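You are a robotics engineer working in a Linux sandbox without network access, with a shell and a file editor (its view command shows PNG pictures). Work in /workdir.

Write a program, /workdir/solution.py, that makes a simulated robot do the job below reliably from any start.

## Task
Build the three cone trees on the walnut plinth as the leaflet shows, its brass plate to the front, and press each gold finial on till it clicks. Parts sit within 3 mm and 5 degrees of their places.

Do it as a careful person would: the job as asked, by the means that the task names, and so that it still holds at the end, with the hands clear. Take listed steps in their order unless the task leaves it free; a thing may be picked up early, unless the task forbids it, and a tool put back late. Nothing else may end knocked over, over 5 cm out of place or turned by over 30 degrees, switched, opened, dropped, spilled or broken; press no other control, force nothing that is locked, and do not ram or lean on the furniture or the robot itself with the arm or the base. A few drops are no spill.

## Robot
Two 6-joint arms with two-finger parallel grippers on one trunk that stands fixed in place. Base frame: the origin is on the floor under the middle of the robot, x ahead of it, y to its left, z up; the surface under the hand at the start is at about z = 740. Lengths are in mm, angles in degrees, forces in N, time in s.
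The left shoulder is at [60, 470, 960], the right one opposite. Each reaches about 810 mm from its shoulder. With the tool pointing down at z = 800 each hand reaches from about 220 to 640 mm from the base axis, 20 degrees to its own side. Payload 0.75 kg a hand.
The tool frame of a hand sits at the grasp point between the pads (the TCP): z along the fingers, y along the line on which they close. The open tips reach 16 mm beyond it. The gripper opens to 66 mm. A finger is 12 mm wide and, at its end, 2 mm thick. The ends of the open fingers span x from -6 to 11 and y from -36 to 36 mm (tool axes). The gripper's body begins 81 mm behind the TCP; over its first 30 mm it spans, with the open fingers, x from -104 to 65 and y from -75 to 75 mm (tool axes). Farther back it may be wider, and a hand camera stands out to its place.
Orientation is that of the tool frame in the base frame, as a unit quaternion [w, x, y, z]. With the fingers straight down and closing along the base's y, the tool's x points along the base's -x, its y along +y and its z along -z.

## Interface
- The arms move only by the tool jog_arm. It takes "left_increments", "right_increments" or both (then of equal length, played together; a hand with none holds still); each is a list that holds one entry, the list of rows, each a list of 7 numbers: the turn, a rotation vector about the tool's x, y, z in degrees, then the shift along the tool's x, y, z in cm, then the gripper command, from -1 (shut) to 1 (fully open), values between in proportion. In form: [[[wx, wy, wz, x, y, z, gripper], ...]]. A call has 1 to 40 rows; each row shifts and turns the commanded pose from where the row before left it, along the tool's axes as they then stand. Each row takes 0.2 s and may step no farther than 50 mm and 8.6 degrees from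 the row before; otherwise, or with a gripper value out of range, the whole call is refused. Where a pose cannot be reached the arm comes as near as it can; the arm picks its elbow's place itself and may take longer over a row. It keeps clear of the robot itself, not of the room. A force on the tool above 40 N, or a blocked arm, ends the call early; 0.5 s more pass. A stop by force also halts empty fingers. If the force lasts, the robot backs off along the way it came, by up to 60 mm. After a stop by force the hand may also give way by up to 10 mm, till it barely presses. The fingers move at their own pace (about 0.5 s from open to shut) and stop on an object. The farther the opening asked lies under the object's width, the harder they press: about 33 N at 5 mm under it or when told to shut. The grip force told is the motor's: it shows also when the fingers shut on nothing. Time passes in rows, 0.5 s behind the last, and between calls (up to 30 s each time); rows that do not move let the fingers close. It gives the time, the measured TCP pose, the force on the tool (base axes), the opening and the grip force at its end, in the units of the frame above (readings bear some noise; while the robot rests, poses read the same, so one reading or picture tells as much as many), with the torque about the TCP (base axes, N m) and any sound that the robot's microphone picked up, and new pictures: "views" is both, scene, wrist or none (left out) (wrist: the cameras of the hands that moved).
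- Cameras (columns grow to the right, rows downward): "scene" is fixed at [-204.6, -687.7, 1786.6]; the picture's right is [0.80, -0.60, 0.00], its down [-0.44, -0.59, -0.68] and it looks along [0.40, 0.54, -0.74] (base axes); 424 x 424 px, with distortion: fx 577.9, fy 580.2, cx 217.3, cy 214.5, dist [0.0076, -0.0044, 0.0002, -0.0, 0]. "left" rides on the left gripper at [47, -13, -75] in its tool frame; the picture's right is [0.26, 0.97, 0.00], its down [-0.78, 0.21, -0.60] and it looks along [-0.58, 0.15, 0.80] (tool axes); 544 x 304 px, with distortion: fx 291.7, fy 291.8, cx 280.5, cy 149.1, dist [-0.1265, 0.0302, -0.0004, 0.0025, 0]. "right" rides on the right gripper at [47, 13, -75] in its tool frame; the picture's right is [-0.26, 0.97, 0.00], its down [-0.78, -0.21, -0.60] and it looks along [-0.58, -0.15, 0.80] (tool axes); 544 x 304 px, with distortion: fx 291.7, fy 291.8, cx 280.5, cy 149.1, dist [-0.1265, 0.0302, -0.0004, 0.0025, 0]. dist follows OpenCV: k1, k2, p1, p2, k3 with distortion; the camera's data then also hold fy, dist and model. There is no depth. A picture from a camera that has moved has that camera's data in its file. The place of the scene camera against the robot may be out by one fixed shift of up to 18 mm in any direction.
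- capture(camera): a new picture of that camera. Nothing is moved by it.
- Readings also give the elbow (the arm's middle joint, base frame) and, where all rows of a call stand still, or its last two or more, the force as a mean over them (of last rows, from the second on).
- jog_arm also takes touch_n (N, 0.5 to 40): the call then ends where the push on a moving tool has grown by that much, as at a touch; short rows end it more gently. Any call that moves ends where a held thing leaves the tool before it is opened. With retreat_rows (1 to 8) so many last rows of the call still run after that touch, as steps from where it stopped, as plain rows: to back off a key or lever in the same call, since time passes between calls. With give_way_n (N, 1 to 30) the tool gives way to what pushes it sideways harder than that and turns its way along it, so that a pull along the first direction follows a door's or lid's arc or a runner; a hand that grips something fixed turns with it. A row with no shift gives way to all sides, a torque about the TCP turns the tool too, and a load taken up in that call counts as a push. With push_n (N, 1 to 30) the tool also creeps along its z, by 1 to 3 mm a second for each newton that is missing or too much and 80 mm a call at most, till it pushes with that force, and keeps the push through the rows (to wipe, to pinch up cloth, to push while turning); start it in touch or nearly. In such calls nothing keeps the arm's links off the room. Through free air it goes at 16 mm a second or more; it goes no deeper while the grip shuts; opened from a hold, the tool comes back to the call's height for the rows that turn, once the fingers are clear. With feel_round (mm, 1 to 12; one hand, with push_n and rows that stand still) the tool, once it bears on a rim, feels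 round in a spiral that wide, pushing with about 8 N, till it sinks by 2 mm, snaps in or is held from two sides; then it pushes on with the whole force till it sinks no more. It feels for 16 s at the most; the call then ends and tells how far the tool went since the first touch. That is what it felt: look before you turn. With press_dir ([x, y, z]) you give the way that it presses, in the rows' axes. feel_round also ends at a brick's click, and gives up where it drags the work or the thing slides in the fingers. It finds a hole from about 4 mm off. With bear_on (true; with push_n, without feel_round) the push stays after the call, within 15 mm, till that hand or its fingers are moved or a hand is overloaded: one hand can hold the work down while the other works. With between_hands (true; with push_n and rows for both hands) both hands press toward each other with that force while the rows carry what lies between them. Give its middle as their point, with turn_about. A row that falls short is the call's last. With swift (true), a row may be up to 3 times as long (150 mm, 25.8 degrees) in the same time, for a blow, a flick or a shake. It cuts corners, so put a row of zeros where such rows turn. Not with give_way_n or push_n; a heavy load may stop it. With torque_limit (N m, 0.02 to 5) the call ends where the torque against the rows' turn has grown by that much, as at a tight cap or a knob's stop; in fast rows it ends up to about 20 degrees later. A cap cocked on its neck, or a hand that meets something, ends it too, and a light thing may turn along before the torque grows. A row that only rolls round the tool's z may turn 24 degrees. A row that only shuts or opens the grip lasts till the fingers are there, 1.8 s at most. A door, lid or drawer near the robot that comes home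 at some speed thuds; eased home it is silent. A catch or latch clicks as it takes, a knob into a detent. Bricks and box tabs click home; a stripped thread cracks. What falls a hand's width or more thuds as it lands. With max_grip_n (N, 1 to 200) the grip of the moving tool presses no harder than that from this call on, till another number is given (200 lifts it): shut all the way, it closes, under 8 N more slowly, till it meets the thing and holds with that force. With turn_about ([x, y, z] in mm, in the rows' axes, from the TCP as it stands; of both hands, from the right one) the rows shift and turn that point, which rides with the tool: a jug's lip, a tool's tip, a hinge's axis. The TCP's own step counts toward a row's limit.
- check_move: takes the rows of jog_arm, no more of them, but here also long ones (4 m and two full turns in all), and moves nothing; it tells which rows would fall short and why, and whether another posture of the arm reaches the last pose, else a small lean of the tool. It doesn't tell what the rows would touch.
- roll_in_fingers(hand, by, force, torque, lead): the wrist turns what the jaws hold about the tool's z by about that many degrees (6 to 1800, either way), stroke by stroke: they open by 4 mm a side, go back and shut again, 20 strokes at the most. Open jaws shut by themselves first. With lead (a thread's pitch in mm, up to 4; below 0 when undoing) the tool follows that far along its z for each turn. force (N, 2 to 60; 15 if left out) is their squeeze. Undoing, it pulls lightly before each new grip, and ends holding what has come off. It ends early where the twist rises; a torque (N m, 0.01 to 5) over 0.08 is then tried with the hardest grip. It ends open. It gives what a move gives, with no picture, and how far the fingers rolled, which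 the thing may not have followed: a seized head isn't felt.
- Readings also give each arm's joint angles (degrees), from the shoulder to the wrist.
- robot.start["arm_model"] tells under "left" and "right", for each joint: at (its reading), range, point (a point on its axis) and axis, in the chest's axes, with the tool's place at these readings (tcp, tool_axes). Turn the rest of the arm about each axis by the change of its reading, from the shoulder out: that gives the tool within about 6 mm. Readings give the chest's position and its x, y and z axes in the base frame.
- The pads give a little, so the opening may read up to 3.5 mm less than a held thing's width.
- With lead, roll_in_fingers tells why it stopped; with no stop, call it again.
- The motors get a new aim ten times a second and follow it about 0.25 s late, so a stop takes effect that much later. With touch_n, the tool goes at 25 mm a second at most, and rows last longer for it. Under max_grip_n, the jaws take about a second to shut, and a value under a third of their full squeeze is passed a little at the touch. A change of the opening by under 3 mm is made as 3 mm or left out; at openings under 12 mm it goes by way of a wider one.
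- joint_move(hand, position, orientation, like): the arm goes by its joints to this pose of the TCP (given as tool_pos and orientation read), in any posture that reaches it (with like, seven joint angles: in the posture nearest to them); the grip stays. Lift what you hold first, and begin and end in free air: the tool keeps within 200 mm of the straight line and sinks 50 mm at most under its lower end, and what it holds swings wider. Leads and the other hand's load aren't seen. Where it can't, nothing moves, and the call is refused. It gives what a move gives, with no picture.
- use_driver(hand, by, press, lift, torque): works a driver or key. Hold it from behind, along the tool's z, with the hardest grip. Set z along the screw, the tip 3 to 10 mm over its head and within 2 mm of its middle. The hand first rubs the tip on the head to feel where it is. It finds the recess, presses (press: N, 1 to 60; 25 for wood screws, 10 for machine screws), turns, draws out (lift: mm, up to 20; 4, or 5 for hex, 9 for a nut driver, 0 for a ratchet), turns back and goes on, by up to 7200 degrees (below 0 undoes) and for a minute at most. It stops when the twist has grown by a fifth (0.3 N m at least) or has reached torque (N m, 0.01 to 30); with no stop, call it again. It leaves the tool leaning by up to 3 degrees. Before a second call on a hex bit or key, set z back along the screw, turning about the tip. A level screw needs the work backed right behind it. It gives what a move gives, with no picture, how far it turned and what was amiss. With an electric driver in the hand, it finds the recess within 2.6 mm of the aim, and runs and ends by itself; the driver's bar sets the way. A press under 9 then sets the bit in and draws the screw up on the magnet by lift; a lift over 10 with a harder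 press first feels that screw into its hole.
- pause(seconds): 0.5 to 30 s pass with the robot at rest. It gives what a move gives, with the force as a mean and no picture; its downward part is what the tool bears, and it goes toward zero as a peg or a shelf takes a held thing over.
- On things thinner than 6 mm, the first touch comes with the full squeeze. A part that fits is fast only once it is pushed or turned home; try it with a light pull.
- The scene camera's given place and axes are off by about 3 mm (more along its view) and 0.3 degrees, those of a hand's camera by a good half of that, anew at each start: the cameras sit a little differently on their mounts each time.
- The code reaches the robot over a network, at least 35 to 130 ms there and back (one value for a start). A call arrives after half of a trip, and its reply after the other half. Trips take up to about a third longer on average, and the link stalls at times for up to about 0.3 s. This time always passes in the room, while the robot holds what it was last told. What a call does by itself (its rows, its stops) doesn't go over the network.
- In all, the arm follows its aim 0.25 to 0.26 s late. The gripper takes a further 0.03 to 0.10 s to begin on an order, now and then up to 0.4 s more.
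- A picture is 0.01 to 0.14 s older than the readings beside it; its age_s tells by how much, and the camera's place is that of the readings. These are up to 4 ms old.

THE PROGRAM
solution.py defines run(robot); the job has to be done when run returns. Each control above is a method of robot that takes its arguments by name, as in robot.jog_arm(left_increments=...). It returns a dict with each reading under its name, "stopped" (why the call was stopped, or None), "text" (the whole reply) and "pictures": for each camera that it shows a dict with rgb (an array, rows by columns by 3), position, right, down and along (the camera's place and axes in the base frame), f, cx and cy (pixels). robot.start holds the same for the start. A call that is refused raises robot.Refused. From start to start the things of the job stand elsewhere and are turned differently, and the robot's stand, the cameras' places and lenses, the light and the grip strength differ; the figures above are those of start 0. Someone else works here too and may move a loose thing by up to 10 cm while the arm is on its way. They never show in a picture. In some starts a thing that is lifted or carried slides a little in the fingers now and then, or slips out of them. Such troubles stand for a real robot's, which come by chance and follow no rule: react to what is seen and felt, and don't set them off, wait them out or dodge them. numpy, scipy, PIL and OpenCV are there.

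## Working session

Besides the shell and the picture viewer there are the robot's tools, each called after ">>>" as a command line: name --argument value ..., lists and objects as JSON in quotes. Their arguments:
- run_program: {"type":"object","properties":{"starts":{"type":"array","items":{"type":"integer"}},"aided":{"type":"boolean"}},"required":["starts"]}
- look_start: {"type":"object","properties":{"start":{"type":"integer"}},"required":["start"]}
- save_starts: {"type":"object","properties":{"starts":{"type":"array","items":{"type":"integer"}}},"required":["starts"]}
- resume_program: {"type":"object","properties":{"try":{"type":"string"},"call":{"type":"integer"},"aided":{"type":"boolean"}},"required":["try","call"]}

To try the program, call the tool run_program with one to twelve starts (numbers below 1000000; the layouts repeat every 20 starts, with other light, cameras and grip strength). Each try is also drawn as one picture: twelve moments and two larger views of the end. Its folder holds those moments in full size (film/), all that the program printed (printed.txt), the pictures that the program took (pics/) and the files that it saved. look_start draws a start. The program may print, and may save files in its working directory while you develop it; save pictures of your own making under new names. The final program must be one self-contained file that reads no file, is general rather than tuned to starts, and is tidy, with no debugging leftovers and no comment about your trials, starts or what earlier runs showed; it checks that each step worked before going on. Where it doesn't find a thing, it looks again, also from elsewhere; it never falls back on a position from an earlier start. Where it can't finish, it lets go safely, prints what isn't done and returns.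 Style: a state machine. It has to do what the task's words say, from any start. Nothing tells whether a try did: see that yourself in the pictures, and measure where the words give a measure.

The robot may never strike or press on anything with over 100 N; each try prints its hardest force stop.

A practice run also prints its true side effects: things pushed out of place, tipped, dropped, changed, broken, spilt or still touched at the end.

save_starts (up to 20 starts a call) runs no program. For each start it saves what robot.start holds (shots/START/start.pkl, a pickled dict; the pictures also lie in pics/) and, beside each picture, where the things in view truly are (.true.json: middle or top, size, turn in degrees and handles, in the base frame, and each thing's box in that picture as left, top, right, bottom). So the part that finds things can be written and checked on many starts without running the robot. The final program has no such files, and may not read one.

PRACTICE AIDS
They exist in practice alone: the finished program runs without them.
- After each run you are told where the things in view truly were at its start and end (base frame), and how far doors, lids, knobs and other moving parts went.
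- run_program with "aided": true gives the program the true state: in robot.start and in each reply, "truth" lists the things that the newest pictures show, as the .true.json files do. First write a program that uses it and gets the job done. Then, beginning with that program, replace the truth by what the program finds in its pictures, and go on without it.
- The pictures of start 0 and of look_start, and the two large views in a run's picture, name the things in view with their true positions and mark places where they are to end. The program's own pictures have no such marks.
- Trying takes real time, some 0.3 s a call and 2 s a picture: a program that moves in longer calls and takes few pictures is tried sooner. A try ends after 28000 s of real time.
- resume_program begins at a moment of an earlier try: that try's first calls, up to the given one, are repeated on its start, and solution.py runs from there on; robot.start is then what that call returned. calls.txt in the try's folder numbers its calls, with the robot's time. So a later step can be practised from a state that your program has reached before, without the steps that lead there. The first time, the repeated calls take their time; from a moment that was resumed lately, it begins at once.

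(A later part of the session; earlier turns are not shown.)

```bash
cd /workdir && cat src/30_view.py src/35_shape.py src/37_parts.py src/40_fit.py
```

```text
# ----------------------------------------------------------------------------- pictures

GAMMA = 2.2


def sample(image, uv):
    """Bilinear look-up of an image at pixel positions of any shape."""
    flat = uv.reshape(-1, 2).astype(np.float32)
    count = len(flat)
    padded = np.zeros((count // 1024 + 1, 1024, 2), np.float32)
    padded.reshape(-1, 2)[:count] = flat
    out = cv2.remap(image, padded, None, cv2.INTER_LINEAR, borderMode=cv2.BORDER_REPLICATE)
    return out.reshape((-1,) + image.shape[2:])[:count].reshape(uv.shape[:-1] + image.shape[2:])


class View:
    """A picture with the place of its camera and of the grippers that may hide things in it."""

    def __init__(self, picture):
        self.rgb = np.ascontiguousarray(picture["rgb"])
        self.size = np.array(self.rgb.shape[1::-1], float)
        self.focal = np.array([picture["f"], picture.get("fy", picture["f"])], float)
        self.centre = np.array([picture["cx"], picture["cy"]], float)
        self.dist = np.array(picture.get("dist", np.zeros(5)), float)
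        axes = np.column_stack([picture["right"], picture["down"], picture["along"]])
        self.rot = Rotation.from_matrix(axes).as_matrix()
        self.eye = np.array(picture["position"], float)
        self.screens = []
        self.light = cv2.GaussianBlur((self.rgb.astype(np.float32) / 255) ** GAMMA, (0, 0), 0.6)
        self.grey = self.light.mean(2)
        self.level = cv2.GaussianBlur(self.grey, (0, 0), 2.5) + 0.012

    def pixels(self, local):
        """Pixels of points given in the camera's axes; far outside for points it cannot see."""
        z = np.maximum(local[..., 2], 1e-3)
        x, y = np.clip(local[..., 0] / z, -1.6, 1.6), np.clip(local[..., 1] / z, -1.6, 1.6)
        k1, k2, p1, p2, k3 = self.dist
        r = x * x + y * y
        gain = 1 + r * (k1 + r * (k2 + r * k3))
        u = x * gain + 2 * p1 * x * y + p2 * (r + 2 * x * x)
        v = y * gain + 2 * p2 * x * y + p1 * (r + 2 * y * y)
        uv = np.stack([u, v], -1) * self.focal + self.centre
        return np.where(local[..., 2:] > 5, uv, -1e4)

    def project(self, points):
        return self.pixels((points - self.eye) @ self.rot)

    def rays(self, uv):
        matrix = np.array([[self.focal[0], 0, self.centre[0]], [0, self.focal[1], self.centre[1]], [0, 0, 1]])
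        xy = cv2.undistortPoints(np.asarray(uv, float).reshape(-1, 1, 2), matrix, self.dist)[:, 0]
        return unit(np.column_stack([xy, np.ones(len(xy))])) @ self.rot.T

    def on_level(self, uv, height):
        """Where the pixels' rays meet a level plane."""
        rays = self.rays(uv)
        return self.eye + rays * ((height - self.eye[2]) / np.minimum(rays[:, 2], -1e-3))[:, None]

    def inside(self, uv, border=3.0):
        return ((uv >= border) & (uv <= self.size - 1 - border)).all(-1)

    def sees(self, points, border=3.0):
        """Which points lie in the picture with no gripper before them."""
        seen = self.inside(self.project(points), border)
        for rot, pos, solids in self.screens:
            eye, local = (self.eye - pos) @ rot, (points - pos) @ rot
            for solid in solids:
                seen &= ~solid.blocks(eye, local, 0.8)
        return seen


class HandView(View):
    """A picture of a hand's camera, placed by the arm's calibration."""

    def __init__(self, picture, kin, opening):
        super().__init__(picture)
        self.kin, self.q, self.opening = kin, kin.joints_of(self), opening
        self.place()

    def place(self):
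        self.rot, self.eye = self.kin.camera(self.q)
        self.tool = self.kin.pose(self.q)
        self.screens = [(*self.tool, gripper_solids(round(self.opening), self.kin.side)[:2])]

    def from_tool(self):
        """The same picture, placed in the tool's axes."""
        view = copy.copy(self)
        view.rot, view.eye = self.kin.lens()
        view.screens = [(np.eye(3), np.zeros(3), self.screens[0][2])]
        return view


# ----------------------------------------------------------------------------- turned shapes

FAR = 30.0


class Shape:
    """A part turned about its z axis. The profile (radius, height) runs anticlockwise."""

    GRID = 0.25

    def __init__(self, profile, smooth=()):
        self.profile = np.array(profile, float)
        self.smooth = set(smooth)
        self.radius, self.height = self.profile.max(0)
        step = np.roll(self.profile, -1, 0) - self.profile
        self.normals = unit(np.column_stack([step[:, 1], -step[:, 0]]))
        cells = np.ceil(np.array([self.radius, self.height]) / self.GRID).astype(int) + 5
        mask = np.zeros(cells[::-1], np.uint8)
        cv2.fillPoly(mask, [np.round(self.profile / self.GRID + [0, 2]).astype(np.int32)], 1)
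        self.filled = cv2.erode(mask, np.ones((3, 3), np.uint8)) > 0
        self.outline = self.profile[1:-1]
        solid = np.vstack([[0, 0], self.outline, [0, self.height]])
        mask = np.ones((2 * int(self.height + 2 * FAR), 2 * int(self.radius + FAR)), np.uint8)
        cv2.fillPoly(mask, [np.round(2 * (solid + [0, FAR])).astype(np.int32)], 0)
        self.gaps = cv2.distanceTransform(mask, cv2.DIST_L2, 5) / 2

    def distance(self, radius, height):
        """How far points lie outside the shape with its bore filled in, up to FAR."""
        rows, cols = self.gaps.shape
        return self.gaps[np.clip(2 * (height + FAR) + 0.5, 0, rows - 1).astype(int),
                         np.minimum(2 * radius + 0.5, cols - 1).astype(int)]

    def surface(self, spacing=9.0):
        """Points spread over the outside."""
        points = []
        for (r, z), (r2, z2) in zip(self.outline, np.vstack([self.outline[1:], [0, self.height]])):
            for t in np.arange(0, 1, spacing / max(np.hypot(r2 - r, z2 - z), spacing)):
                radius = r + t * (r2 - r)
                around = heading(np.linspace(0, 360, int(7 * radius / spacing) + 3, endpoint=False))
                points.append(radius * around + (z + t * (z2 - z)) * UP)
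        return np.vstack(points + [self.height * UP])

    def unhidden(self, points, eye):
        """Which points of its surface the shape itself leaves in sight."""
        steps = np.arange(0.7, min(2.5 * self.radius + 15, 90), 0.9)
        walk = points[:, None] + unit(eye - points)[:, None] * steps[:, None]
        rows, cols = self.filled.shape
        r = np.minimum(np.hypot(walk[..., 0], walk[..., 1]) / self.GRID + 0.5, cols - 1).astype(int)
        z = np.clip(walk[..., 2] / self.GRID + 2.5, 0, rows - 1).astype(int)
        return ~self.filled[z, r].any(1)

    def edges(self, eye, spacing):
        """Points, tangents and curve numbers of the rims and outlines seen from the eye."""
        reach, bearing = np.hypot(eye[0], eye[1]) + 1e-9, np.degrees(np.arctan2(eye[1], eye[0]))
        points, tangents, curves = [], [], []
        count = len(self.profile)
        for i, (r, z) in enumerate(self.profile):
            r2, z2 = self.profile[(i + 1) % count]
            if r > 0:
                n = int(np.clip(2 * np.pi * r / spacing, 16, 64))
                around = heading(bearing + (np.arange(n) + 0.5) * 360 / n)
                if i in self.smooth:
                    facing = self.normals[[i - 1, i]] @ [around @ eye - r, np.full(n, eye[2] - z)]
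                    around = around[facing[0] * facing[1] < 0]
                points.append(r * around + z * UP)
                tangents.append(np.cross(UP, around))
                curves.append(np.full(len(around), i))
            nr, nz = self.normals[i]
            cosine = (r - nz * (eye[2] - z) / nr) / reach if nr > 0.05 else 2.0
            if abs(cosine) < 1:
                n = int(np.clip(np.hypot(r2 - r, z2 - z) / spacing, 1, 40))
                t = ((np.arange(n) + 0.5) / n)[:, None]
                for k, sign in enumerate((1, -1)):
                    out = heading(bearing + sign * np.degrees(np.arccos(cosine)))
                    a, b = r * out + z * UP, r2 * out + z2 * UP
                    points.append(a + t * (b - a))
                    tangents.append(np.tile(unit(b - a), (n, 1)))
                    curves.append(np.full(n, (k + 1) * count + i))
        points, tangents, curves = map(np.concatenate, (points, tangents, curves))
        keep = self.unhidden(points, eye)
        return points[keep], tangents[keep], curves[keep]


# ----------------------------------------------------------------------------- the parts

def rod_shape(length):
    return Shape([(0, 0), (3.7, 0), (4.95, 1.3), (4.95, length - 13), (4.2, length - 12.3), (3.1, length - 12.3),
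                  (3.1, length - 1.2), (2.1, length), (0, length)], smooth=(1, 2, 4, 6))


def disc_shape(radius):
    return Shape([(5.25, 0), (radius, 0), (radius, 3.2), (radius - 6, 3.2), (radius - 7.5, 8), (11, 8), (11, 20),
                  (5.25, 20)])


def cone_shape(radius, height):
    return Shape([(radius - 2, 0), (radius, 0), (8.6, height), (5.8, height)])


SPOOL = Shape([(5.3, 0.5), (17, 0), (17, 3), (15.3, 4.4), (15.3, 29.6), (17, 31), (17, 34), (5.3, 33.5)])
COLLAR = Shape([(23, 0), (25, 0), (20.3, 20), (18.8, 20)])
FINIAL = Shape([(3.2, 0), (7, 0), (9.7, 3), (11.1, 6.5), (11.5, 10.5), (11, 14.5), (9.2, 18.3), (4.6, 23.1), (0, 30.6)],
               smooth=range(1, 8))
BALL = 11.0
BALL_SHAPE = Shape([(11.3 * np.sin(a), BALL - BALL * np.cos(a)) for a in np.linspace(0, np.pi, 9)], smooth=range(9))


@dataclasses.dataclass(eq=False)
class Kind:
    """What a part looks like, how it is held and how high above the plinth its foot belongs."""

    name: str
    role: str
    shape: Shape
    rings: tuple
    seat: float
    grip: float
    depth: float
    width: float
    opening: float
    force: float


def rod(name, length):
    return Kind(name, "rod", rod_shape(length), (), -22.0, max(44, length - 132), 7, 9.9, 32, 200)


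def disc(name, radius):
    return Kind(name, "disc", disc_shape(radius), ((radius, 3), (11, 20), (5.3, 20)), 34.0, 19.5, 9, 22, 42, 200)


def cone(name, radius, height):
    rings = ((radius, 3), (8.6, height), (5.8, height))
    return Kind(name, "cone", cone_shape(radius, height), rings, 37.2, height - 22, 8, 31, 52, 12)


def collar(cone_height):
    return Kind("collar", "collar", COLLAR, ((19, 20), (25, 3)), cone_height - 24.0, 12, 9, 51, 66, 12)


def finial(cone_height):
    return Kind("finial", "finial", FINIAL, ((11.8, 11),), cone_height + 37.5, 12, 10, 22.5, 44, 200)


SPOOL_KIND = Kind("spool", "spool", SPOOL, ((17, 34), (5.3, 34)), 0.0, 32, 8, 34, 54, 200)
# The leaflet: its steps in order, each with the trees from the robot's right to its left.
LEAFLET = [
    [rod("short rod", 151.5), rod("long rod", 191.5), rod("medium rod", 171.5)],
    [SPOOL_KIND] * 3,
    [disc("small disc", 29.5), disc("large disc", 39.5), disc("medium disc", 34.5)],
    [cone("brocade cone", 27.5, 80), cone("paisley cone", 37.5, 120), cone("striped cone", 32.5, 100)],
    [collar(80), collar(120), collar(100)],
    [finial(80), finial(120), finial(100)],
]


class Part:
    def __init__(self, kind, pose):
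        self.kind, self.pose = kind, pose

    def middle(self):
        return self.pose.at(self.kind.shape.height / 2)

    def bounds(self):
        ends = np.array([self.pose.foot, self.pose.at(self.kind.shape.height)])
        girth = self.kind.shape.radius * np.sqrt(np.maximum(1 - self.pose.axis ** 2, 0))
        return ends.min(0) - girth, ends.max(0) + girth

    def distance(self, points):
        offsets = points - self.pose.foot
        height = offsets @ self.pose.axis
        radius = np.sqrt(np.maximum((offsets ** 2).sum(-1) - height ** 2, 0))
        return self.kind.shape.distance(radius, height)


class Block:
    """A box that the hands keep away from."""

    def __init__(self, middle, size, rot=np.eye(3)):
        self.middle, self.half, self.rot = np.array(middle, float), np.array(size) / 2, rot

    def bounds(self):
        reach = np.abs(self.rot) @ self.half
        return self.middle - reach, self.middle + reach

    def distance(self, points):
        return np.linalg.norm(np.maximum(np.abs((points - self.middle) @ self.rot) - self.half, 0), axis=-1)


# ----------------------------------------------------------------------------- fitting edges

class Pose:
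    """Where a turned part is: the middle of its foot, and its axis."""

    def __init__(self, foot, axis=UP):
        self.foot = np.array(foot, float)
        self.axis = unit(np.array(axis, float))

    def at(self, height):
        return self.foot + height * self.axis

    def moved(self, rot, pos):
        return Pose(rot @ self.foot + pos, rot @ self.axis)

    def within(self, rot, pos):
        return Pose((self.foot - pos) @ rot, self.axis @ rot)

    def stepped(self, step, pivot):
        """Shifted by step[:3] and turned by step[3:] (degrees) about the point at that height."""
        axis = turn(step[3:]) @ self.axis
        return Pose(self.at(pivot) + step[:3] - pivot * axis, axis)


class Trace:
    """The picture's edges across the curves of a model."""

    def __init__(self, view, points, tangents, pivot, window):
        uv = view.project(points)
        along = unit(view.project(points + 0.05 * tangents) - uv)
        across = along[:, ::-1] * [1, -1]
        shift = np.stack([((view.project(points + 0.05 * e) - uv) * across).sum(1) for e in np.eye(3)], 1) / 0.05
        self.jacobian = np.hstack([shift, np.radians(np.cross(points - pivot, shift))])
        self.offsets = np.arange(-np.ceil(window), np.ceil(window) + 0.1, 0.5)
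        reach = np.arange(-np.ceil(window) - 1, np.ceil(window) + 1.1, 0.5)
        line = uv[:, None] + reach[:, None] * across[:, None]
        before, on, after = (sample(view.light, line + k * along[:, None]) for k in (-1.0, 0.0, 1.0))
        mean = (before + on + after) / 3
        slope = np.linalg.norm(mean[:, 2:] - mean[:, :-2], axis=-1)
        aslant = np.linalg.norm(after - before, axis=-1)[:, 1:-1] / 2
        contrast = np.maximum(slope - 1.3 * aslant, 0)[:, 1:-1] / sample(view.level, line[:, 2:-2])
        self.strength = contrast ** 2 / (contrast ** 2 + 0.15 ** 2)
        low, mid, high = slope[:, :-2], slope[:, 1:-1], slope[:, 2:]
        self.peaks = np.where((mid >= low) & (mid > high), self.strength, 0.0)
        self.peak_at = self.offsets + np.clip(0.25 * (high - low) / np.maximum(2 * mid - low - high, 1e-6), -0.3, 0.3)

    def scores(self, steps):
        """Summed edge strength for each trial step of the model."""
        index = np.rint((steps @ self.jacobian.T - self.offsets[0]) * 2).astype(int)
        padded = np.pad(self.strength, ((0, 0), (1, 1)))
        return padded[np.arange(len(padded)), np.clip(index + 1, 0, padded.shape[1] - 1)].sum(1)

    def pulls(self, step, sigma):
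        """For each point the likeliest edge's offset, and its weight."""
        likely = self.peaks * np.exp(-0.5 * ((self.peak_at - (self.jacobian @ step)[:, None]) / sigma) ** 2)
        rows, best = np.arange(len(likely)), likely.argmax(1)
        return self.peak_at[rows, best], likely[rows, best]


def visible_edges(view, shape, pose, spacing_px=2.5):
    """The shape's edge points and tangents in the room that the view should show."""
    frame = frame_of(pose.axis)
    distance = np.linalg.norm(pose.at(shape.height / 2) - view.eye)
    points, tangents, curves = shape.edges((view.eye - pose.foot) @ frame, spacing_px * distance / view.focal[0])
    points, tangents = points @ frame.T + pose.foot, tangents @ frame.T
    keep = view.sees(points)
    return points[keep], tangents[keep], curves[keep]


def traces_of(shape, pose, views, pivot, spread):
    """A trace for each view that shows the shape, as wide as the spread calls for."""
    traces = []
    for view in views:
        middle = pose.at(shape.height / 2)
        scale = view.focal[0] / np.linalg.norm(middle - view.eye)
        if view.inside(view.project(middle), -scale * max(shape.radius, shape.height / 2)):
            points, tangents, _ = visible_edges(view, shape, pose)
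            play = spread[:3].max() + np.radians(spread[3:].max()) * max(shape.radius, shape.height - pivot, pivot)
            if len(points) >= 8:
                traces.append(Trace(view, points, tangents, pose.at(pivot), min(3 + 2.5 * play * scale, 80)))
    return traces


def fit_pose(shape, guess, views, spread, pivot=0.0):
    """Lays a shape on the pictures' edges. Gives its pose and the share of its edges found.

    spread is how far the guess may be off: three shifts, and three turns about the point at
    the pivot's height."""
    spread = np.array(spread, float) + 1e-3
    traces = traces_of(shape, guess, views, pivot, spread)
    count = sum(len(trace.jacobian) for trace in traces)
    if count < 20:
        return guess, 0.0
    noise = np.random.default_rng(0).normal(size=(1200, 6)) * spread
    best = np.zeros((1, 6))
    for width in (1.2, 0.4, 0.15, 0.06):
        steps = np.vstack([best, np.resize(best, noise.shape) + width * noise])
        scores = sum(trace.scores(steps) for trace in traces) / count - 0.006 * ((steps / spread) ** 2).sum(1)
        best = steps[np.argsort(-scores)[:12]]
    total = best[0]
    for sigmas in ((2.0, 1.4, 1.0), (1.0, 0.8, 0.8)):
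        traces = traces_of(shape, guess.stepped(total, pivot), views, pivot, np.zeros(6))
        if not traces:
            return guess, 0.0
        jacobian, step = np.vstack([trace.jacobian for trace in traces]), np.zeros(6)
        for sigma in sigmas:
            offsets, weights = np.hstack([trace.pulls(step, sigma) for trace in traces])
            weighed = jacobian.T * weights
            step = np.linalg.solve(weighed @ jacobian + np.diag(spread ** -2), weighed @ offsets - total / spread ** 2)
        total = total + step
    return guess.stepped(total, pivot), float(weights.mean())
```

```bash
cd /workdir && cat src/42_holes.py src/44_calibrate.py src/46_find.py
```

```text
# ----------------------------------------------------------------------------- holes

RING = heading(np.arange(0, 360, 11.25))
HOLE_RADIUS = 5.4


def trace_hole(view, uv, area):
    """Fits a level circle's outline to a dark spot; gives its middle and its radius per mm of range."""
    spot = view.eye + view.rays(uv)[0]
    spokes = view.project(view.eye + 300 * (spot - view.eye) + RING) - uv
    gain = np.sqrt(area / np.pi / abs(np.linalg.det(spokes[[0, 8]])))
    steps = np.linspace(0.4, 1.6, 25)
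    basis = np.column_stack([np.ones(len(RING)), RING[:, :2]])
    for _ in range(3):
        levels = sample(view.grey, uv + gain * steps[:, None] * spokes[:, None])
        rise = np.maximum(np.diff(levels, axis=1), 0) ** 3 + 1e-9
        edge = rise @ (steps[1:] + steps[:-1]) / 2 / rise.sum(1)
        fit = np.linalg.lstsq(basis, edge, rcond=None)[0]
        uv, gain = uv + gain * fit[1:] @ spokes[[0, 8]], gain * fit[0]
    dark, light = levels[:, :4].mean(), np.percentile(levels[:, 14:].max(1), 15)
    if np.std(edge - basis @ fit) > 0.085 or dark > 0.45 * light:
        return None
    return uv, gain / 300


def dark_holes(view):
    """Pixels and angular radii of the round, dark, upward holes in a picture."""
    around = cv2.morphologyEx(view.grey, cv2.MORPH_CLOSE, cv2.getStructuringElement(cv2.MORPH_ELLIPSE, (25, 25)))
    holes = []
    for share in (0.15, 0.3, 0.45):
        _, _, stats, centres = cv2.connectedComponentsWithStats((view.grey < share * around - 0.001).astype(np.uint8), 4)
        for (_, _, width, height, area), uv in zip(stats, centres):
            if not (10 < area < 450 and area > 0.55 * width * height and max(width, height) < 2.2 * min(width, height)):
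                continue
            if not view.inside(uv, max(width, height)) or view.rays(uv)[0, 2] > -0.5:
                continue
            if any(np.linalg.norm(uv - known) < 4 for known, _ in holes):
                continue
            hole = trace_hole(view, uv, area)
            if hole is not None:
                holes.append(hole)
    return holes


# ----------------------------------------------------------------------------- calibration

PLINTH_TOP = 774.0
HOLE_PITCH = 105.0
HOLE_LEVELS = np.array([766.0, PLINTH_TOP, 780.0, 826.0, 846.0, 866.0])


class Trouble(Exception):
    """A step did not work."""


class Calibration:
    """Finds the arms' errors from holes that show in several pictures (bundle adjustment)."""

    def __init__(self, views):
        self.views = views
        self.kins = list(dict.fromkeys(view.kin for view in views))
        found = [(i, uv, size) for i, view in enumerate(views) for uv, size in dark_holes(view)]
        self.owner = np.array([i for i, _, _ in found], int)
        self.size = np.array([size for _, _, size in found])
        self.local = np.array([views[i].rays(uv)[0] @ views[i].rot for i, uv, _ in found]).reshape(-1, 3)
        self.arm = np.array([self.kins.index(views[i].kin) for i in self.owner], int)
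        self.q = np.array([views[i].q for i in self.owner]).reshape(-1, 6)

    def sight_lines(self, cals):
        rots, eyes = np.zeros((len(self.q), 3, 3)), np.zeros((len(self.q), 3))
        for arm, (kin, cal) in enumerate(zip(self.kins, cals)):
            mine = self.arm == arm
            rots[mine], eyes[mine] = kin.camera(self.q[mine], cal)
        return rots, eyes, (rots @ self.local[..., None])[..., 0]

    def rough_wrist(self, arm):
        """Tries wrist errors on a grid and keeps those under which the most holes coincide."""
        kin, mine = self.kins[arm], self.arm == arm
        apart = self.owner[mine][:, None] != self.owner[mine]
        best = -1.0
        for wrist in itertools.product(np.arange(-9, 9.1, 1.5), np.arange(-6, 6.1, 1.5), np.arange(-9, 9.1, 3)):
            cal = CAL_START.copy()
            cal[3:6] = wrist
            rots, eyes = kin.camera(self.q[mine], cal)
            rays = (rots @ self.local[mine][..., None])[..., 0]
            spots = eyes + rays * ((PLINTH_TOP - eyes[:, 2]) / rays[:, 2])[:, None]
            score = (np.exp(-((spots[:, None] - spots) ** 2).sum(-1) / (2 * 9.0 ** 2)) * apart).sum()
            if score > best:
                best, kin.cal = score, cal

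    def gather(self, use, levels, within):
        """Groups sightings into holes: a list of (place, sighting numbers)."""
        _, eyes, rays = self.sight_lines([kin.cal for kin in self.kins])
        ranges = (np.array(levels)[:, None] - eyes[:, 2]) / rays[:, 2]
        places = (eyes + ranges[..., None] * rays)[:, use].reshape(-1, 3)
        towards = places[:, None] - eyes
        radius = np.linalg.norm(towards, axis=-1) * self.size
        miss = np.linalg.norm(np.cross(towards, rays), axis=-1)
        near = np.exp(-0.5 * (miss / within) ** 2) * (miss < 2 * within) * (np.abs(radius - HOLE_RADIUS) < 1.2) * use
        holes = []
        while len(places):
            best = near.sum(1).argmax()
            members = np.flatnonzero(near[best])
            if len(members) < 3:
                break
            holes.append((places[best], members))
            near[:, members] = 0
        return holes

    def adjust(self, holes, firmness):
        """Fits the arms' errors and the holes' places; firmness is each height's spread."""
        members = np.concatenate([members for _, members in holes])
        which = np.repeat(np.arange(len(holes)), [len(members) for _, members in holes])
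        guess = np.array([place for place, _ in holes])
        count = len(CAL_START) * len(self.kins)

        def misses(x):
            cals, places = x[:count].reshape(len(self.kins), -1), x[count:].reshape(-1, 3)
            rots, eyes, _ = self.sight_lines(cals)
            seen = unit(((places[which] - eyes[members])[:, None] @ rots[members])[:, 0])
            sights = (seen - self.local[members]).ravel() / 0.0008
            heights = (places[:, 2] - guess[:, 2]) / firmness
            doubtful = np.concatenate([sights, heights])
            return np.concatenate([np.sign(doubtful) * np.sqrt(4 * np.log1p(doubtful ** 2 / 4)),
                                   ((cals - CAL_START) / CAL_SPREAD).ravel()])

        start = np.concatenate([kin.cal for kin in self.kins] + [guess.ravel()])
        x = least_squares(misses, start, x_scale="jac", max_nfev=40, ftol=1e-4).x
        for kin, cal in zip(self.kins, x[:count].reshape(len(self.kins), -1)):
            kin.cal = cal
        return [(place, members) for place, (_, members) in zip(x[count:].reshape(-1, 3), holes)]

    def solve(self):
        """Calibrates both arms; returns the holes' places, the plinth's three first."""
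        rows, others = [], []
        for arm in range(len(self.kins)):
            self.rough_wrist(arm)
            for within in (8.0, 4.0):
                holes = self.gather(self.arm == arm, [PLINTH_TOP], within)
                if len(holes) < 3:
                    raise Trouble("too few holes were seen")
                holes = self.adjust(holes, 8.0)
            row = plinth_row([place for place, _ in holes])
            rows.append([holes[i] for i in row])
            others += [hole for i, hole in enumerate(holes) if i not in row]
        plinth = [(np.mean([place for place, _ in same], 0) * [1, 1, 0] + PLINTH_TOP * UP,
                   np.concatenate([members for _, members in same])) for same in zip(*rows)]
        self.adjust(plinth + others, np.array([0.1] * 3 + [20.0] * len(others)))
        for within, firmness in ((1.5, 2.0), (0.7, 0.3)):
            holes = self.adjust(self.gather(self.arm >= 0, HOLE_LEVELS, within), firmness)
        for view in self.views:
            view.place()
        places = [place for place, _ in holes]
        row = plinth_row(places)
        return [places[i] for i in row] + [place for i, place in enumerate(places) if i not in row]


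def plinth_row(places):
    """Numbers of the three holes that lie as the plinth's do, from right to left."""
    def misfit(row):
        a, b, c = (places[i] for i in row)
        return np.linalg.norm(a + c - 2 * b) + abs(np.linalg.norm(c - a) - 2 * HOLE_PITCH) / 2 + abs(c[2] - a[2])

    order = sorted((i for i, place in enumerate(places) if abs(place[2] - PLINTH_TOP) < 20), key=lambda i: places[i][1])
    row = min(itertools.combinations(order, 3), key=misfit, default=None)
    if row is None or misfit(row) > 10:
        raise Trouble("the plinth was not found")
    return list(row)


# ----------------------------------------------------------------------------- finding parts

class Plan:
    """Top-down maps of a patch of the table, put together from several pictures."""

    CELL = 2.0

    def __init__(self, views, low, high):
        self.views = views
        xs, ys = (np.arange(a, b, self.CELL) for a, b in zip(low, high))
        self.grid = np.stack(np.meshgrid(xs, ys, [0.0], indexing="ij"), -1)[:, :, 0]
        self.levels = {}

    def level(self, height):
        """Mean edge directions, as doubled angles, on a level plane."""
        if height not in self.levels:
            coarse, size = self.grid[::4, ::4] + height * UP, self.grid.shape[1::-1]
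            edges, weights = 0.0, 0.0
            cells = np.stack(np.meshgrid(np.arange(size[0]), np.arange(size[1])), -1).astype(np.float32) / 4
            for view in self.views:
                near = np.clip(400 / np.linalg.norm(coarse - view.eye, axis=-1), 0, 1.3) ** 3
                seen = cv2.erode((view.sees(coarse) * near).astype(np.float32), np.ones((3, 3)))
                weight = cv2.remap(seen, cells, None, cv2.INTER_LINEAR)[..., None]
                uv = cv2.remap(view.project(coarse).astype(np.float32), cells, None, cv2.INTER_LINEAR)
                light = cv2.remap(view.light, uv, None, cv2.INTER_LINEAR)
                dx, dy = (cv2.Sobel(light, -1, i, 1 - i, scale=0.125) for i in (0, 1))
                xx, yy, xy = ((a * b).sum(2) for a, b in ((dx, dx), (dy, dy), (dx, dy)))
                floor = (0.12 * cv2.remap(view.level, uv, None, cv2.INTER_LINEAR)) ** 2 + 1e-9
                edges = edges + weight * np.dstack([xx - yy, 2 * xy]) / (xx + yy + floor)[..., None]
                weights = weights + weight
            self.levels[height] = edges / (weights + 0.5)
        return self.levels[height]

    def match(self, corners, height):
        """How well a closed, level outline about each cell lies on edges."""
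        reach = int(np.abs(corners).max() / self.CELL) + 4
        kernel, total = np.zeros((2 * reach + 1, 2 * reach + 1, 2)), 0.0
        for a, b in zip(corners, np.roll(corners, -1, 0)):
            length, twice = np.linalg.norm(b - a), 2 * np.arctan2(*(b - a)[1::-1])
            count = int(2 * length) + 1
            cells = np.rint((a + np.outer((np.arange(count) + 0.5) / count, b - a)) / self.CELL).astype(int) + reach
            np.add.at(kernel, (cells[:, 0], cells[:, 1]), -length / count * np.array([np.cos(twice), np.sin(twice)]))
            total += length
        kernel, edges = cv2.GaussianBlur(kernel, (0, 0), 0.5) / total, self.level(height)
        return sum(cv2.filter2D(edges[..., k], -1, kernel[..., k], borderType=cv2.BORDER_CONSTANT) for k in (0, 1))

    def best_turn(self, corners, height, angles):
        """For each cell the best match of an outline turned by one of the angles, and that angle."""
        scores = np.array([self.match(corners @ about(2, angle).T, height) for angle in angles])
        return scores.max(0), np.asarray(angles)[scores.argmax(0)]

    def peaks(self, scores, count, apart=10.0):
        size = 2 * int(apart / self.CELL) + 1
        tops = scores >= cv2.dilate(scores, np.ones((size, size)))
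        order = np.argsort(-scores[tops])[:count]
        return [tuple(cell) for cell in np.argwhere(tops)[order]]


def rectangle(depth, width):
    return np.array([[-1, -1, 0], [1, -1, 0], [1, 1, 0], [-1, 1, 0]]) * [depth / 2, width / 2, 0]


TABLE_TOP = 738.0
BOARD_TOP = 746.0
STANDING = (2.0, 2.0, 0.3, 0.3, 0.3, 0.0)
TILTED = (2.5, 2.5, 2.0, 3.5, 3.5, 0.0)
LYING = (1.5, 1.5, 0.5, 1.0, 1.0, 6.0)
TABLE_AREA = (180.0, -640.0), (780.0, 640.0)
LEAST_MATCH = {"spool": 0.42, "disc": 0.42, "cone": 0.4, "collar": 0.3, "finial": 0.3}
LEAST_SUPPORT = {"rod": 0.28, "spool": 0.38, "disc": 0.38, "cone": 0.4, "collar": 0.3, "finial": 0.38}


def nearest_views(views, point, count=6):
    return sorted((view for view in views if view.sees(point)), key=lambda view: np.linalg.norm(view.eye - point))[:count]


def gold(view, points, middle):
    """How golden (0 to 1) points look: gold has far less blue than what lies round the middle."""
    light = sample(view.light, view.project(np.vstack([middle + 26 * RING, points])))
    blue = light[:, 2] / (light.sum(1) + 0.003)
    return np.clip(1 - blue[len(RING):] / np.median(blue[:len(RING)]), 0, 1)


def finial_pose(standing, views):
    """A finial stands, unless its gold spike shows beside the ball."""
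    ball = standing.at(BALL)
    axes = heading(np.arange(0, 360, 7.5))
    golden, counts = 0.0, 0.5
    for view in views:
        spikes = ball + 14.5 * axes
        clear = view.sees(spikes) & (np.linalg.norm(np.cross(spikes - ball, unit(ball - view.eye)), axis=1) > 12.8)
        golden, counts = golden + clear * gold(view, spikes, ball), counts + clear
    if np.max(golden / counts) < 0.35:
        return standing
    axis = unit(np.maximum(golden / counts - 0.25, 0) ** 2 @ axes)
    return Pose(ball - BALL * axis, axis)


def resting_pose(kind, spot, views, board):
    """The way that a part rests with its top over a spot, and how well the pictures bear it out."""
    shape, spot = kind.shape, spot * [1, 1, 0]
    local = (spot - board.middle) @ board.rot
    beyond = np.abs(local[:2]) - board.half[:2]
    outward = board.rot[:, beyond.argmax()] * np.sign(local[beyond.argmax()])
    views = nearest_views(views, spot + (BOARD_TOP + shape.height / 2) * UP)
    if kind.role == "finial":
        standing = Pose(spot + (BOARD_TOP if beyond.max() < 0 else TABLE_TOP) * UP)
        standing, _ = fit_pose(BALL_SHAPE, standing, views, STANDING)
        if not views or np.mean([gold(view, standing.at(BALL) + 6 * RING, standing.at(BALL)) for view in views]) < 0.5:
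            return standing, 0.0
        guess = finial_pose(standing, views)
        return fit_pose(shape, guess, views, STANDING if guess.axis[2] > 0.5 else LYING, BALL)
    fits = []
    if beyond.max() < 3:
        fits.append(fit_pose(shape, Pose(spot + BOARD_TOP * UP), views, STANDING))
    if beyond.max() > shape.radius - 3:
        fits.append(fit_pose(shape, Pose(spot + TABLE_TOP * UP), views, STANDING))
    if 0 < beyond.max() < shape.radius + 12:
        axis = unit(UP + outward * 8 / (1.4 * shape.radius + 5))
        guess = Pose(spot + (BOARD_TOP - 2.5) * UP - shape.height * axis * [1, 1, 0], axis)
        fits.append(fit_pose(shape, guess, views, TILTED, shape.height))
    return max(fits, key=lambda fit: fit[1])


def find_upright(plan, kind, board, known, wanted):
    """Up to so many further parts of a kind that stand (finials may lie) clear of the known ones."""
    scores = np.mean([plan.match(radius * RING, BOARD_TOP + height) for radius, height in kind.rings], 0)
    found = []
    for cell in plan.peaks(scores, 14):
        spot = plan.grid[cell] + (BOARD_TOP + 10) * UP
        if len(found) == wanted or scores[cell] < LEAST_MATCH[kind.role]:
            break
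        if any(thing.distance(spot) < min(kind.shape.radius - 6, 10) for thing in known + found):
            continue
        pose, support = resting_pose(kind, spot, plan.views, board)
        if support > LEAST_SUPPORT[kind.role]:
            found.append(Part(kind, pose))
    return found


def find_board(plan):
    """The board under the parts, by the three edges that the robot's stand cannot hide."""
    scores, angles = plan.best_turn(rectangle(380, 900)[[0, 1, 2, 3, 2, 1]], BOARD_TOP, np.arange(-6, 6.1, 0.5))
    cell = plan.peaks(scores, 1)[0]
    return Block(plan.grid[cell] + (BOARD_TOP - 4) * UP, (380, 900, 8), about(2, angles[cell]))


def find_rack(plan, plinth):
    """The rack and the rods that stand in it."""
    scores, angles = plan.best_turn(rectangle(30, 200), BOARD_TOP + 25, np.arange(-20.0, 21))
    scores[plinth.distance(plan.grid + PLINTH_TOP * UP) < 15] = 0
    cell = plan.peaks(scores, 1)[0]
    if scores[cell] < 0.4:
        raise Trouble("the rack was not found")
    rack = Block(plan.grid[cell] + (BOARD_TOP + 12.5) * UP, (32, 202, 25), about(2, angles[cell]))
    fits = []
    for offset in (-70, 0, 70):
        guess = Pose(rack.middle + offset * rack.rot[:, 1] - 12.5 * UP)
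        views = nearest_views(plan.views, guess.at(135), 8)
        fits.append([fit_pose(kind.shape, guess, views, (2, 2, 0.2, 0.7, 0.7, 0)) for kind in LEAFLET[0]])
    order = max(itertools.permutations(range(3)), key=lambda slots: sum(fits[s][i][1] for i, s in enumerate(slots)))
    return rack, [Part(LEAFLET[0][i], fits[s][i][0]) for i, s in enumerate(order) if fits[s][i][1] > LEAST_SUPPORT["rod"]]


def find_leaflet(plan, rack):
    """The leaflet on its stand, which leans back behind the rack."""
    scores, angles = plan.best_turn(rectangle(0, 420), TABLE_TOP, np.arange(-25.0, 26))
    behind = plan.grid - rack.middle
    scores[(behind[..., 0] < 75) | (behind[..., 0] > 200) | (np.abs(behind[..., 1]) > 200)] = 0
    cell = plan.peaks(scores, 1)[0]
    rot = about(2, angles[cell]) @ about(1, 22)
    return Block(plan.grid[cell] + TABLE_TOP * UP + rot @ [48, 0, 160], (100, 520, 360), rot)
```

```bash
cd /workdir && cat src/50_hand.py src/55_scene.py src/60_plan.py
```

```text
# ----------------------------------------------------------------------------- moving a hand

FRICTION = np.array([0.17, 0.37, 0.42, 0.16, 0.25, 0.18])
STIFFNESS = np.radians([43.0, 265.0, 227.0, 10.0, 37.0, 10.4])
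FULL_OPENING = 66.0


class Hand:
    """Moves one arm. Each command leads the joints by the angle that their friction takes up."""

    def __init__(self, robot, name):
        self.robot, self.name = robot, name
        self.kin = Kinematics(1 if name == "right" else -1)
        self.grip = 1.0
        self.lead = np.zeros(6)
        self.heard = []
        self.mounts = []
        self.read(robot.start)

    def read(self, reply):
        self.reply = reply
        w, x, y, z = reply[self.name + "_orientation"]
        self.told = Rotation.from_quat([x, y, z, w]).as_matrix(), np.array(reply[self.name + "_tool_pos"], float)
        self.q = self.kin.read_joints(*self.told)
        if np.isnan(self.q).any():
            self.q = np.delete(np.array(reply[self.name + "_joint angles"], float), 2)
        self.opening = float(reply[self.name + "_opening"])
        self.heard += [line for line in reply["text"].splitlines() if line.startswith("heard")]

    def pose(self):
        return self.kin.pose(self.q)

    def picture(self):
        """A new picture; each also tells once more how the camera is given to sit on the tool."""
        picture = self.robot.capture(camera=self.name)["pictures"][self.name]
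        view, (rot, pos) = View(picture), self.told
        self.mounts.append((rot.T @ view.rot, (view.eye - pos) @ rot))
        return picture

    def fix_mount(self):
        rots, places = zip(*self.mounts)
        self.kin.mount = Rotation.from_matrix(rots).mean().as_matrix(), np.mean(places, 0)

    def look(self):
        view = HandView(self.picture(), self.kin, self.opening)
        self.q = view.q
        return view

    def friction(self, q):
        """The shoulder's friction grows with the arm's reach."""
        reach = np.linalg.norm((self.kin.chain(q)[1] - self.kin.shoulder)[:2])
        return FRICTION + np.array([0, 0.00163 * reach, 0, 0, 0, 0])

    def send(self, aims, rest=0, pressing=False, **options):
        """Commands a row for each set of joint angles."""
        aims = np.vstack([self.q + self.lead, np.reshape(aims, (-1, 6))])
        rot, pos = self.kin.read_pose(aims)
        rows = [[*turn_of(rot[i].T @ rot[i + 1]), *((pos[i + 1] - pos[i]) @ rot[i] / 10), self.grip]
                for i in range(len(aims) - 1)] + [[0, 0, 0, 0, 0, 0, self.grip]] * rest
        for i in range(0, len(rows), 40):
            part = [[float(v) for v in row] for row in rows[i:i + 40]]
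            self.read(self.robot.jog_arm(**{self.name + "_increments": [part]}, views="none", **options))
            if self.reply["stopped"] or "out of reach" in self.reply["text"]:
                self.lead = np.zeros(6)
                raise Trouble(f"the {self.name} arm stopped early: {self.reply['stopped'] or 'out of reach'}")
        self.lead = aims[-1] - self.q
        if not pressing:
            self.lead = np.clip(self.lead, -self.friction(self.q), self.friction(self.q))

    def aims_for(self, track):
        """The commands under which the joints follow a track of joint angles."""
        aims, last = [], self.q
        lead = np.clip(self.lead, -self.friction(last), self.friction(last))
        for q in track:
            lead = np.where(np.abs(q - last) > 0.02, np.sign(q - last) * self.friction(q), lead)
            last = np.where(np.abs(q - last) > 0.02, q, last)
            aims.append(last + lead)
        return aims

    def joints(self, rot, pos):
        q = self.kin.joints(rot, pos)
        if np.isnan(q).any():
            raise Trouble(f"a place is out of the {self.name} arm's reach")
        return q

    def slide(self, rot, pos, step=12.0, **options):
        """Moves the tool along the straight way to a true pose."""
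        rot0, pos0 = self.pose()
        swing = turn_of(rot @ rot0.T)
        count = int(max(np.linalg.norm(pos - pos0) / step, np.linalg.norm(swing) / 4)) + 1
        t = np.arange(1, count + 1)[:, None] / count
        self.send(self.aims_for(self.joints(turn(t * swing) @ rot0, pos0 + t * (pos - pos0))), **options)

    def settle(self, rot, pos, within, tries):
        """Corrects till the tool is at the pose."""
        for _ in range(tries):
            if np.linalg.norm(self.pose()[1] - pos) < within:
                break
            self.slide(rot, pos, step=4.0)

    def push(self, rot, pos, force, trim):
        """Leads the joints beyond a pose by what makes the tool push down with that force."""
        q = self.joints(rot, pos)
        sinking = (pos[2] - self.kin.pose(q + 0.01 * np.eye(6))[1][:, 2]) / np.radians(0.01) / 1000
        aim = q + np.sign(self.joints(rot, pos - UP) - q) * self.friction(q) + force * sinking / STIFFNESS + trim
        self.ease_to(aim, pressing=True)

    def ease_to(self, aim, **options):
        last = self.q + self.lead
        count = int(np.linalg.norm((aim - last) * JOINT_LEVERS) / 8) + 1
        self.send(np.linspace(last, aim, count + 1)[1:], **options)

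    def relax(self):
        """Stops pushing on whatever the tool touches."""
        self.ease_to(self.q)

    def travel(self, corners, pace=1.0):
        """Runs along straight lines in joint space, slowly at both ends."""
        corners = np.vstack([self.q, corners])
        fine = np.vstack([np.linspace(a, b, 60, endpoint=False) for a, b in zip(corners, corners[1:])] + [corners[-1]])
        rot, pos = self.kin.read_pose(fine)
        swing = np.linalg.norm(turn_of(np.swapaxes(rot[:-1], 1, 2) @ rot[1:]), axis=1)
        steps = np.maximum(np.linalg.norm(np.diff(pos, axis=0), axis=1), 5 * swing) + 1e-6
        done = np.cumsum(steps) - steps / 2
        speed = pace * np.minimum(32, 10 + 0.4 * np.minimum(done, steps.sum() - done))
        clock = np.concatenate([[0], np.cumsum(steps / speed)])
        ticks = np.linspace(0, clock[-1], int(clock[-1]) + 2)[1:]
        self.send(self.aims_for(np.column_stack([np.interp(ticks, clock, angles) for angles in fine.T])))

    def set_opening(self, width, rest=2, **options):
        self.grip = float(np.clip(2 * width / FULL_OPENING - 1, -1, 1))
        self.send([], rest, **options)


# ----------------------------------------------------------------------------- the work place

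ROBOT_BODY = [Block((0, 0, 810), (352, 1400, 50)), Block((60, 470, 900), (130, 130, 220)),
              Block((60, -470, 900), (130, 130, 220))]


class Scene:
    """What is known of the table: the plinth with its trees, the loose parts and what else stands there."""

    def __init__(self, holes, plan):
        self.holes = np.array(holes[:3]) * [1, 1, 0] + PLINTH_TOP * UP
        self.trees = [[], [], []]
        self.board = find_board(plan)
        rack, self.loose = find_rack(plan, self.plinth())
        self.fixtures = [rack, find_leaflet(plan, rack)]
        self.take_stock(plan)

    def plinth(self):
        across = unit(self.holes[2] - self.holes[0])
        rot = np.column_stack([np.cross(across, UP), across, UP])
        return Block(self.holes[1] - 14 * UP, (98, 328, 28), rot)

    def things(self):
        return [self.plinth()] + self.fixtures + self.loose + [part for tree in self.trees for part in tree]

    def missing(self, role):
        """The kinds of that role whose parts are neither built in nor known to lie somewhere."""
        kinds = [kind for step in LEAFLET for kind in step if kind.role == role]
        for part in self.things():
            same = [kind for kind in kinds if isinstance(part, Part) and kind.name == part.kind.name]
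            if same:
                kinds.remove(same[0])
        return kinds

    def take_stock(self, plan):
        """Adds the missing parts that the plan shows."""
        for role in ("cone", "spool", "disc", "collar", "finial"):
            kinds = self.missing(role)
            for name in dict.fromkeys(kind.name for kind in kinds):
                same = [kind for kind in kinds if kind.name == name]
                self.loose += find_upright(plan, same[0], self.board, self.things(), len(same))


def gaps(points, things):
    """The distance of points from the nearest of some things, up to FAR."""
    flat = points.reshape(-1, 3)
    x, y, z = np.ascontiguousarray(flat.T)
    gap = np.full(len(flat), FAR)
    for thing in things:
        low, high = thing.bounds()
        near = np.flatnonzero((z < high[2] + FAR) & (y > low[1] - FAR) & (y < high[1] + FAR))
        near = near[(x[near] > low[0] - FAR) & (x[near] < high[0] + FAR)]
        if len(near):
            gap[near] = np.minimum(gap[near], thing.distance(flat[near]))
    return gap.reshape(points.shape[:-1])


def arm_blocks(kin, q):
    """Boxes round an arm's hand and forearm."""
    elbow, wrist, fore, _ = kin.chain(q)
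    rot, pos = kin.pose(q)
    return [Block(pos + rot @ [-22, 0, -115], (180, 150, 264), rot), Block((elbow + wrist) / 2, (100, 100, 400), fore)]


class Space:
    """How much room one hand has among the things, at a given opening and with its load."""

    def __init__(self, kin, things, opening, load=None):
        self.kin, self.things = kin, things
        self.fingers, self.body = gripper_points(round(opening), kin.side)
        if load is not None:
            carried = load.kind.shape.surface() @ frame_of(load.pose.axis).T + load.pose.foot
            self.fingers = np.vstack([self.fingers, carried])

    def measure(self, q):
        """For each posture the least gap to any thing, and the lowest point of fingers and load."""
        rot, pos = self.kin.pose(q)
        elbow, wrist, _, _ = self.kin.chain(q)
        fingers, body = (points @ np.swapaxes(rot, 1, 2) + pos[:, None] for points in (self.fingers, self.body))
        forearm = wrist[:, None] + np.linspace(0, 0.8, 7)[:, None] * (elbow - wrist)[:, None]
        forearm = (forearm[:, :, None] + 45 * np.vstack([np.eye(3), -np.eye(3)])).reshape(len(q), -1, 3)
        gap = gaps(np.concatenate([fingers, body, forearm], 1), self.things).min(1)
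        return np.minimum(gap, body[..., 2].min(1) - BOARD_TOP), fingers[..., 2].min(1)

    def room(self, q):
        gap, lowest = self.measure(q)
        return np.minimum(gap, lowest - BOARD_TOP)

    def along(self, rots, places, floor=BOARD_TOP):
        """For ways of tool poses (way, pose), the joint angles and each way's least gap; -1 if barred."""
        q = self.kin.joints(rots, places)
        fine = ((q > JOINT_LOW + 3) & (q < JOINT_HIGH - 3)).all((1, 2))
        least = np.full(len(q), -1.0)
        if fine.any():
            gap, lowest = (v.reshape(-1, q.shape[1]).min(1) for v in self.measure(q[fine].reshape(-1, 6)))
            least[fine] = np.where(lowest > floor + 1, gap, -1)
        return q, least

    def route(self, start, goal, margin):
        """Corners of a free way in joint space, or None."""
        ends = np.array([start, goal])
        rots, places = self.kin.pose(ends)
        slack = np.minimum(self.room(ends), margin) - 1.5
        nodes = [ends, self.high_postures()]
        for rot, pos in zip(rots, places):
            inward = unit((self.kin.shoulder - pos) * [1, 1, 0])
            shifts = [up * UP + back * way for up in (0, 50, 110, 190, 270) for way in (-rot[:, 2], inward)
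                      for back in (0, 60, 140)]
            nodes.append(self.kin.joints(rot, pos + np.unique(shifts, axis=0)))
        nodes = np.vstack(nodes)
        nodes = np.vstack([ends, nodes[2:][~np.isnan(nodes[2:]).any(1)]])

        def free(q):
            reach = np.linalg.norm(self.kin.pose(q)[1][:, None] - places, axis=-1)
            return self.room(q) >= np.minimum((slack + 0.1 * reach).min(1), margin)

        nodes = nodes[free(nodes) | (np.arange(len(nodes)) < 2)]
        cost = np.linalg.norm((nodes[:, None] - nodes) * JOINT_LEVERS, axis=-1) + 25
        checked = set()
        for _ in range(250):
            before = dijkstra(cost, indices=1, return_predecessors=True)[1]
            if before[0] < 0:
                return None
            path = [0]
            while path[-1] != 1:
                path.append(before[path[-1]])
            for a, b in zip(path, path[1:]):
                if (a, b) not in checked:
                    t = np.linspace(0, 1, int(cost[a, b] / 12) + 2)[1:-1, None]
                    if not free(nodes[a] + t * (nodes[b] - nodes[a])).all():
                        cost[a, b] = cost[b, a] = 0
                        break
                    checked.add((a, b))
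            else:
                return nodes[path[1:]]
        return None

    def high_postures(self):
        azimuth, lean, x, y, z = np.random.default_rng(0).uniform(
            (-30, -10, 230, -480, 1000), (100, 50, 500, 60, 1150), (90, 5)).T
        side = self.kin.side
        return self.kin.joints(attitude(side * azimuth, lean), np.column_stack([x, side * y, z]))


# ----------------------------------------------------------------------------- choosing postures

AZIMUTHS = np.arange(-180, 180, 10.0)
LEANS = (35, 25, 45, 55, 70, 90)
STAND_OFF = 65.0
HOVER = 25.0
PAD_MIDDLE = 3.0


def way_cost(q, gap):
    """Prefers room, and postures away from full stretch and from the joints' limits."""
    q = np.nan_to_num(q)
    excess = [(38 - q[..., 2]) / 10, (32 - q[..., 4]) / 9, (q[..., 4] - 105) / 9, np.abs(q[..., 3]) / 70,
              (np.abs(q[..., 5]) - 130) / 25]
    strain = sum(np.maximum(term, 0) ** 2 for term in excess).max(1)
    return np.where(gap >= 2.5, strain + (np.maximum(12 - gap, 0) / 4) ** 2, np.inf)


def grip_pose(part, rot):
    """Where the tool stands when it grips a part with that rotation."""
    return part.pose.at(part.kind.grip) - rot @ [PAD_MIDDLE, 0, part.kind.depth]


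def planned_load(kind, lean):
    """A part as it would sit in the fingers, in the tool's axes."""
    axis = UP @ attitude(0, lean)
    return Part(kind, Pose([PAD_MIDDLE, 0, kind.depth] - kind.grip * axis, axis))


def upright_turns(load):
    """For each azimuth the tool's rotation that stands the load upright."""
    forward = unit(np.cross([0, 1, 0], load.pose.axis))
    return about(2, AZIMUTHS) @ np.array([forward, np.cross(load.pose.axis, forward), load.pose.axis])


def best_pick(kin, things, part, lean):
    """The cost of the best way to pick a part up, and its turn about the part's axis."""
    rots = frame_of(part.pose.axis) @ attitude(AZIMUTHS, lean)
    places = grip_pose(part, rots)[:, None]
    floor = BOARD_TOP if part.bounds()[0][2] > BOARD_TOP - 3 else TABLE_TOP
    ways = places - np.array([0, 0.4, 1])[:, None] * STAND_OFF * rots[:, None, :, 2]
    cost = way_cost(*Space(kin, things, part.kind.opening).along(rots[:, None], ways, floor))
    others = [thing for thing in things if thing is not part]
    lifts = places + np.array([[0, 0, 20], [0, 0, 45]])
    cost += 0.5 * way_cost(*Space(kin, others, part.kind.width).along(rots[:, None], lifts, floor))
    return cost.min(), rots[cost.argmin()]


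def best_seating(kin, things, load, seat, entry):
    """The cost of the best way to lower a load from entry to seat, and the tool's rotation."""
    rots = upright_turns(load)
    places = np.linspace(entry + HOVER * UP, seat, 5) - (rots @ load.pose.foot)[:, None]
    retreat = places[:, -1:] - np.array([[0.4], [1]]) * STAND_OFF * rots[:, None, :, 2]
    ways = np.concatenate([places, retreat], 1)
    cost = way_cost(*Space(kin, things, load.kind.opening).along(rots[:, None], ways))
    return cost.min(), rots[cost.argmin()]


def vantages(space, eye, marks, rots, spots, start, count, ignoring=()):
    """Postures from which the hand's camera sees the marks from different sides.

    eye is a view in the tool's axes; spots are places in those axes at which to have the
    first mark."""
    rots, spots = np.repeat(rots, len(spots), 0), np.tile(spots, (len(rots), 1))
    places = marks[0] - (rots @ spots[..., None])[..., 0]
    seen = eye.sees((marks - places[:, None]) @ rots, 8).mean(1)
    keep = np.flatnonzero(seen > 0.5)
    q, gap = space.along(rots[keep, None], places[keep, None])
    keep, q, gap = keep[gap > 12], q[gap > 12], gap[gap > 12]
    if not len(keep):
        return []
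    eyes = places[keep] + rots[keep] @ eye.eye
    lines = marks + np.linspace(0.05, 0.8, 16)[:, None, None, None] * (eyes[:, None] - marks)
    hidden = (gaps(lines, [thing for thing in space.things if thing not in ignoring]) < 1).any(0).mean(1)
    ranges = np.linalg.norm(eyes - marks[0], axis=1)
    effort = np.linalg.norm((q[:, 0] - start) * JOINT_LEVERS, axis=1)
    cost = 12 * (1 - seen[keep] + hidden) + 0.5 * way_cost(q, gap - 8) + ranges / 100 + effort / 300
    bearings, chosen = unit(eyes - marks[0]), []
    for _ in range(count):
        best = cost.argmin()
        chosen.append(q[best, 0])
        apart = np.degrees(np.arccos(np.clip(bearings @ bearings[best], -1, 1)))
        cost = cost + (np.maximum(40 - apart, 0) / 16) ** 2
    return chosen
```

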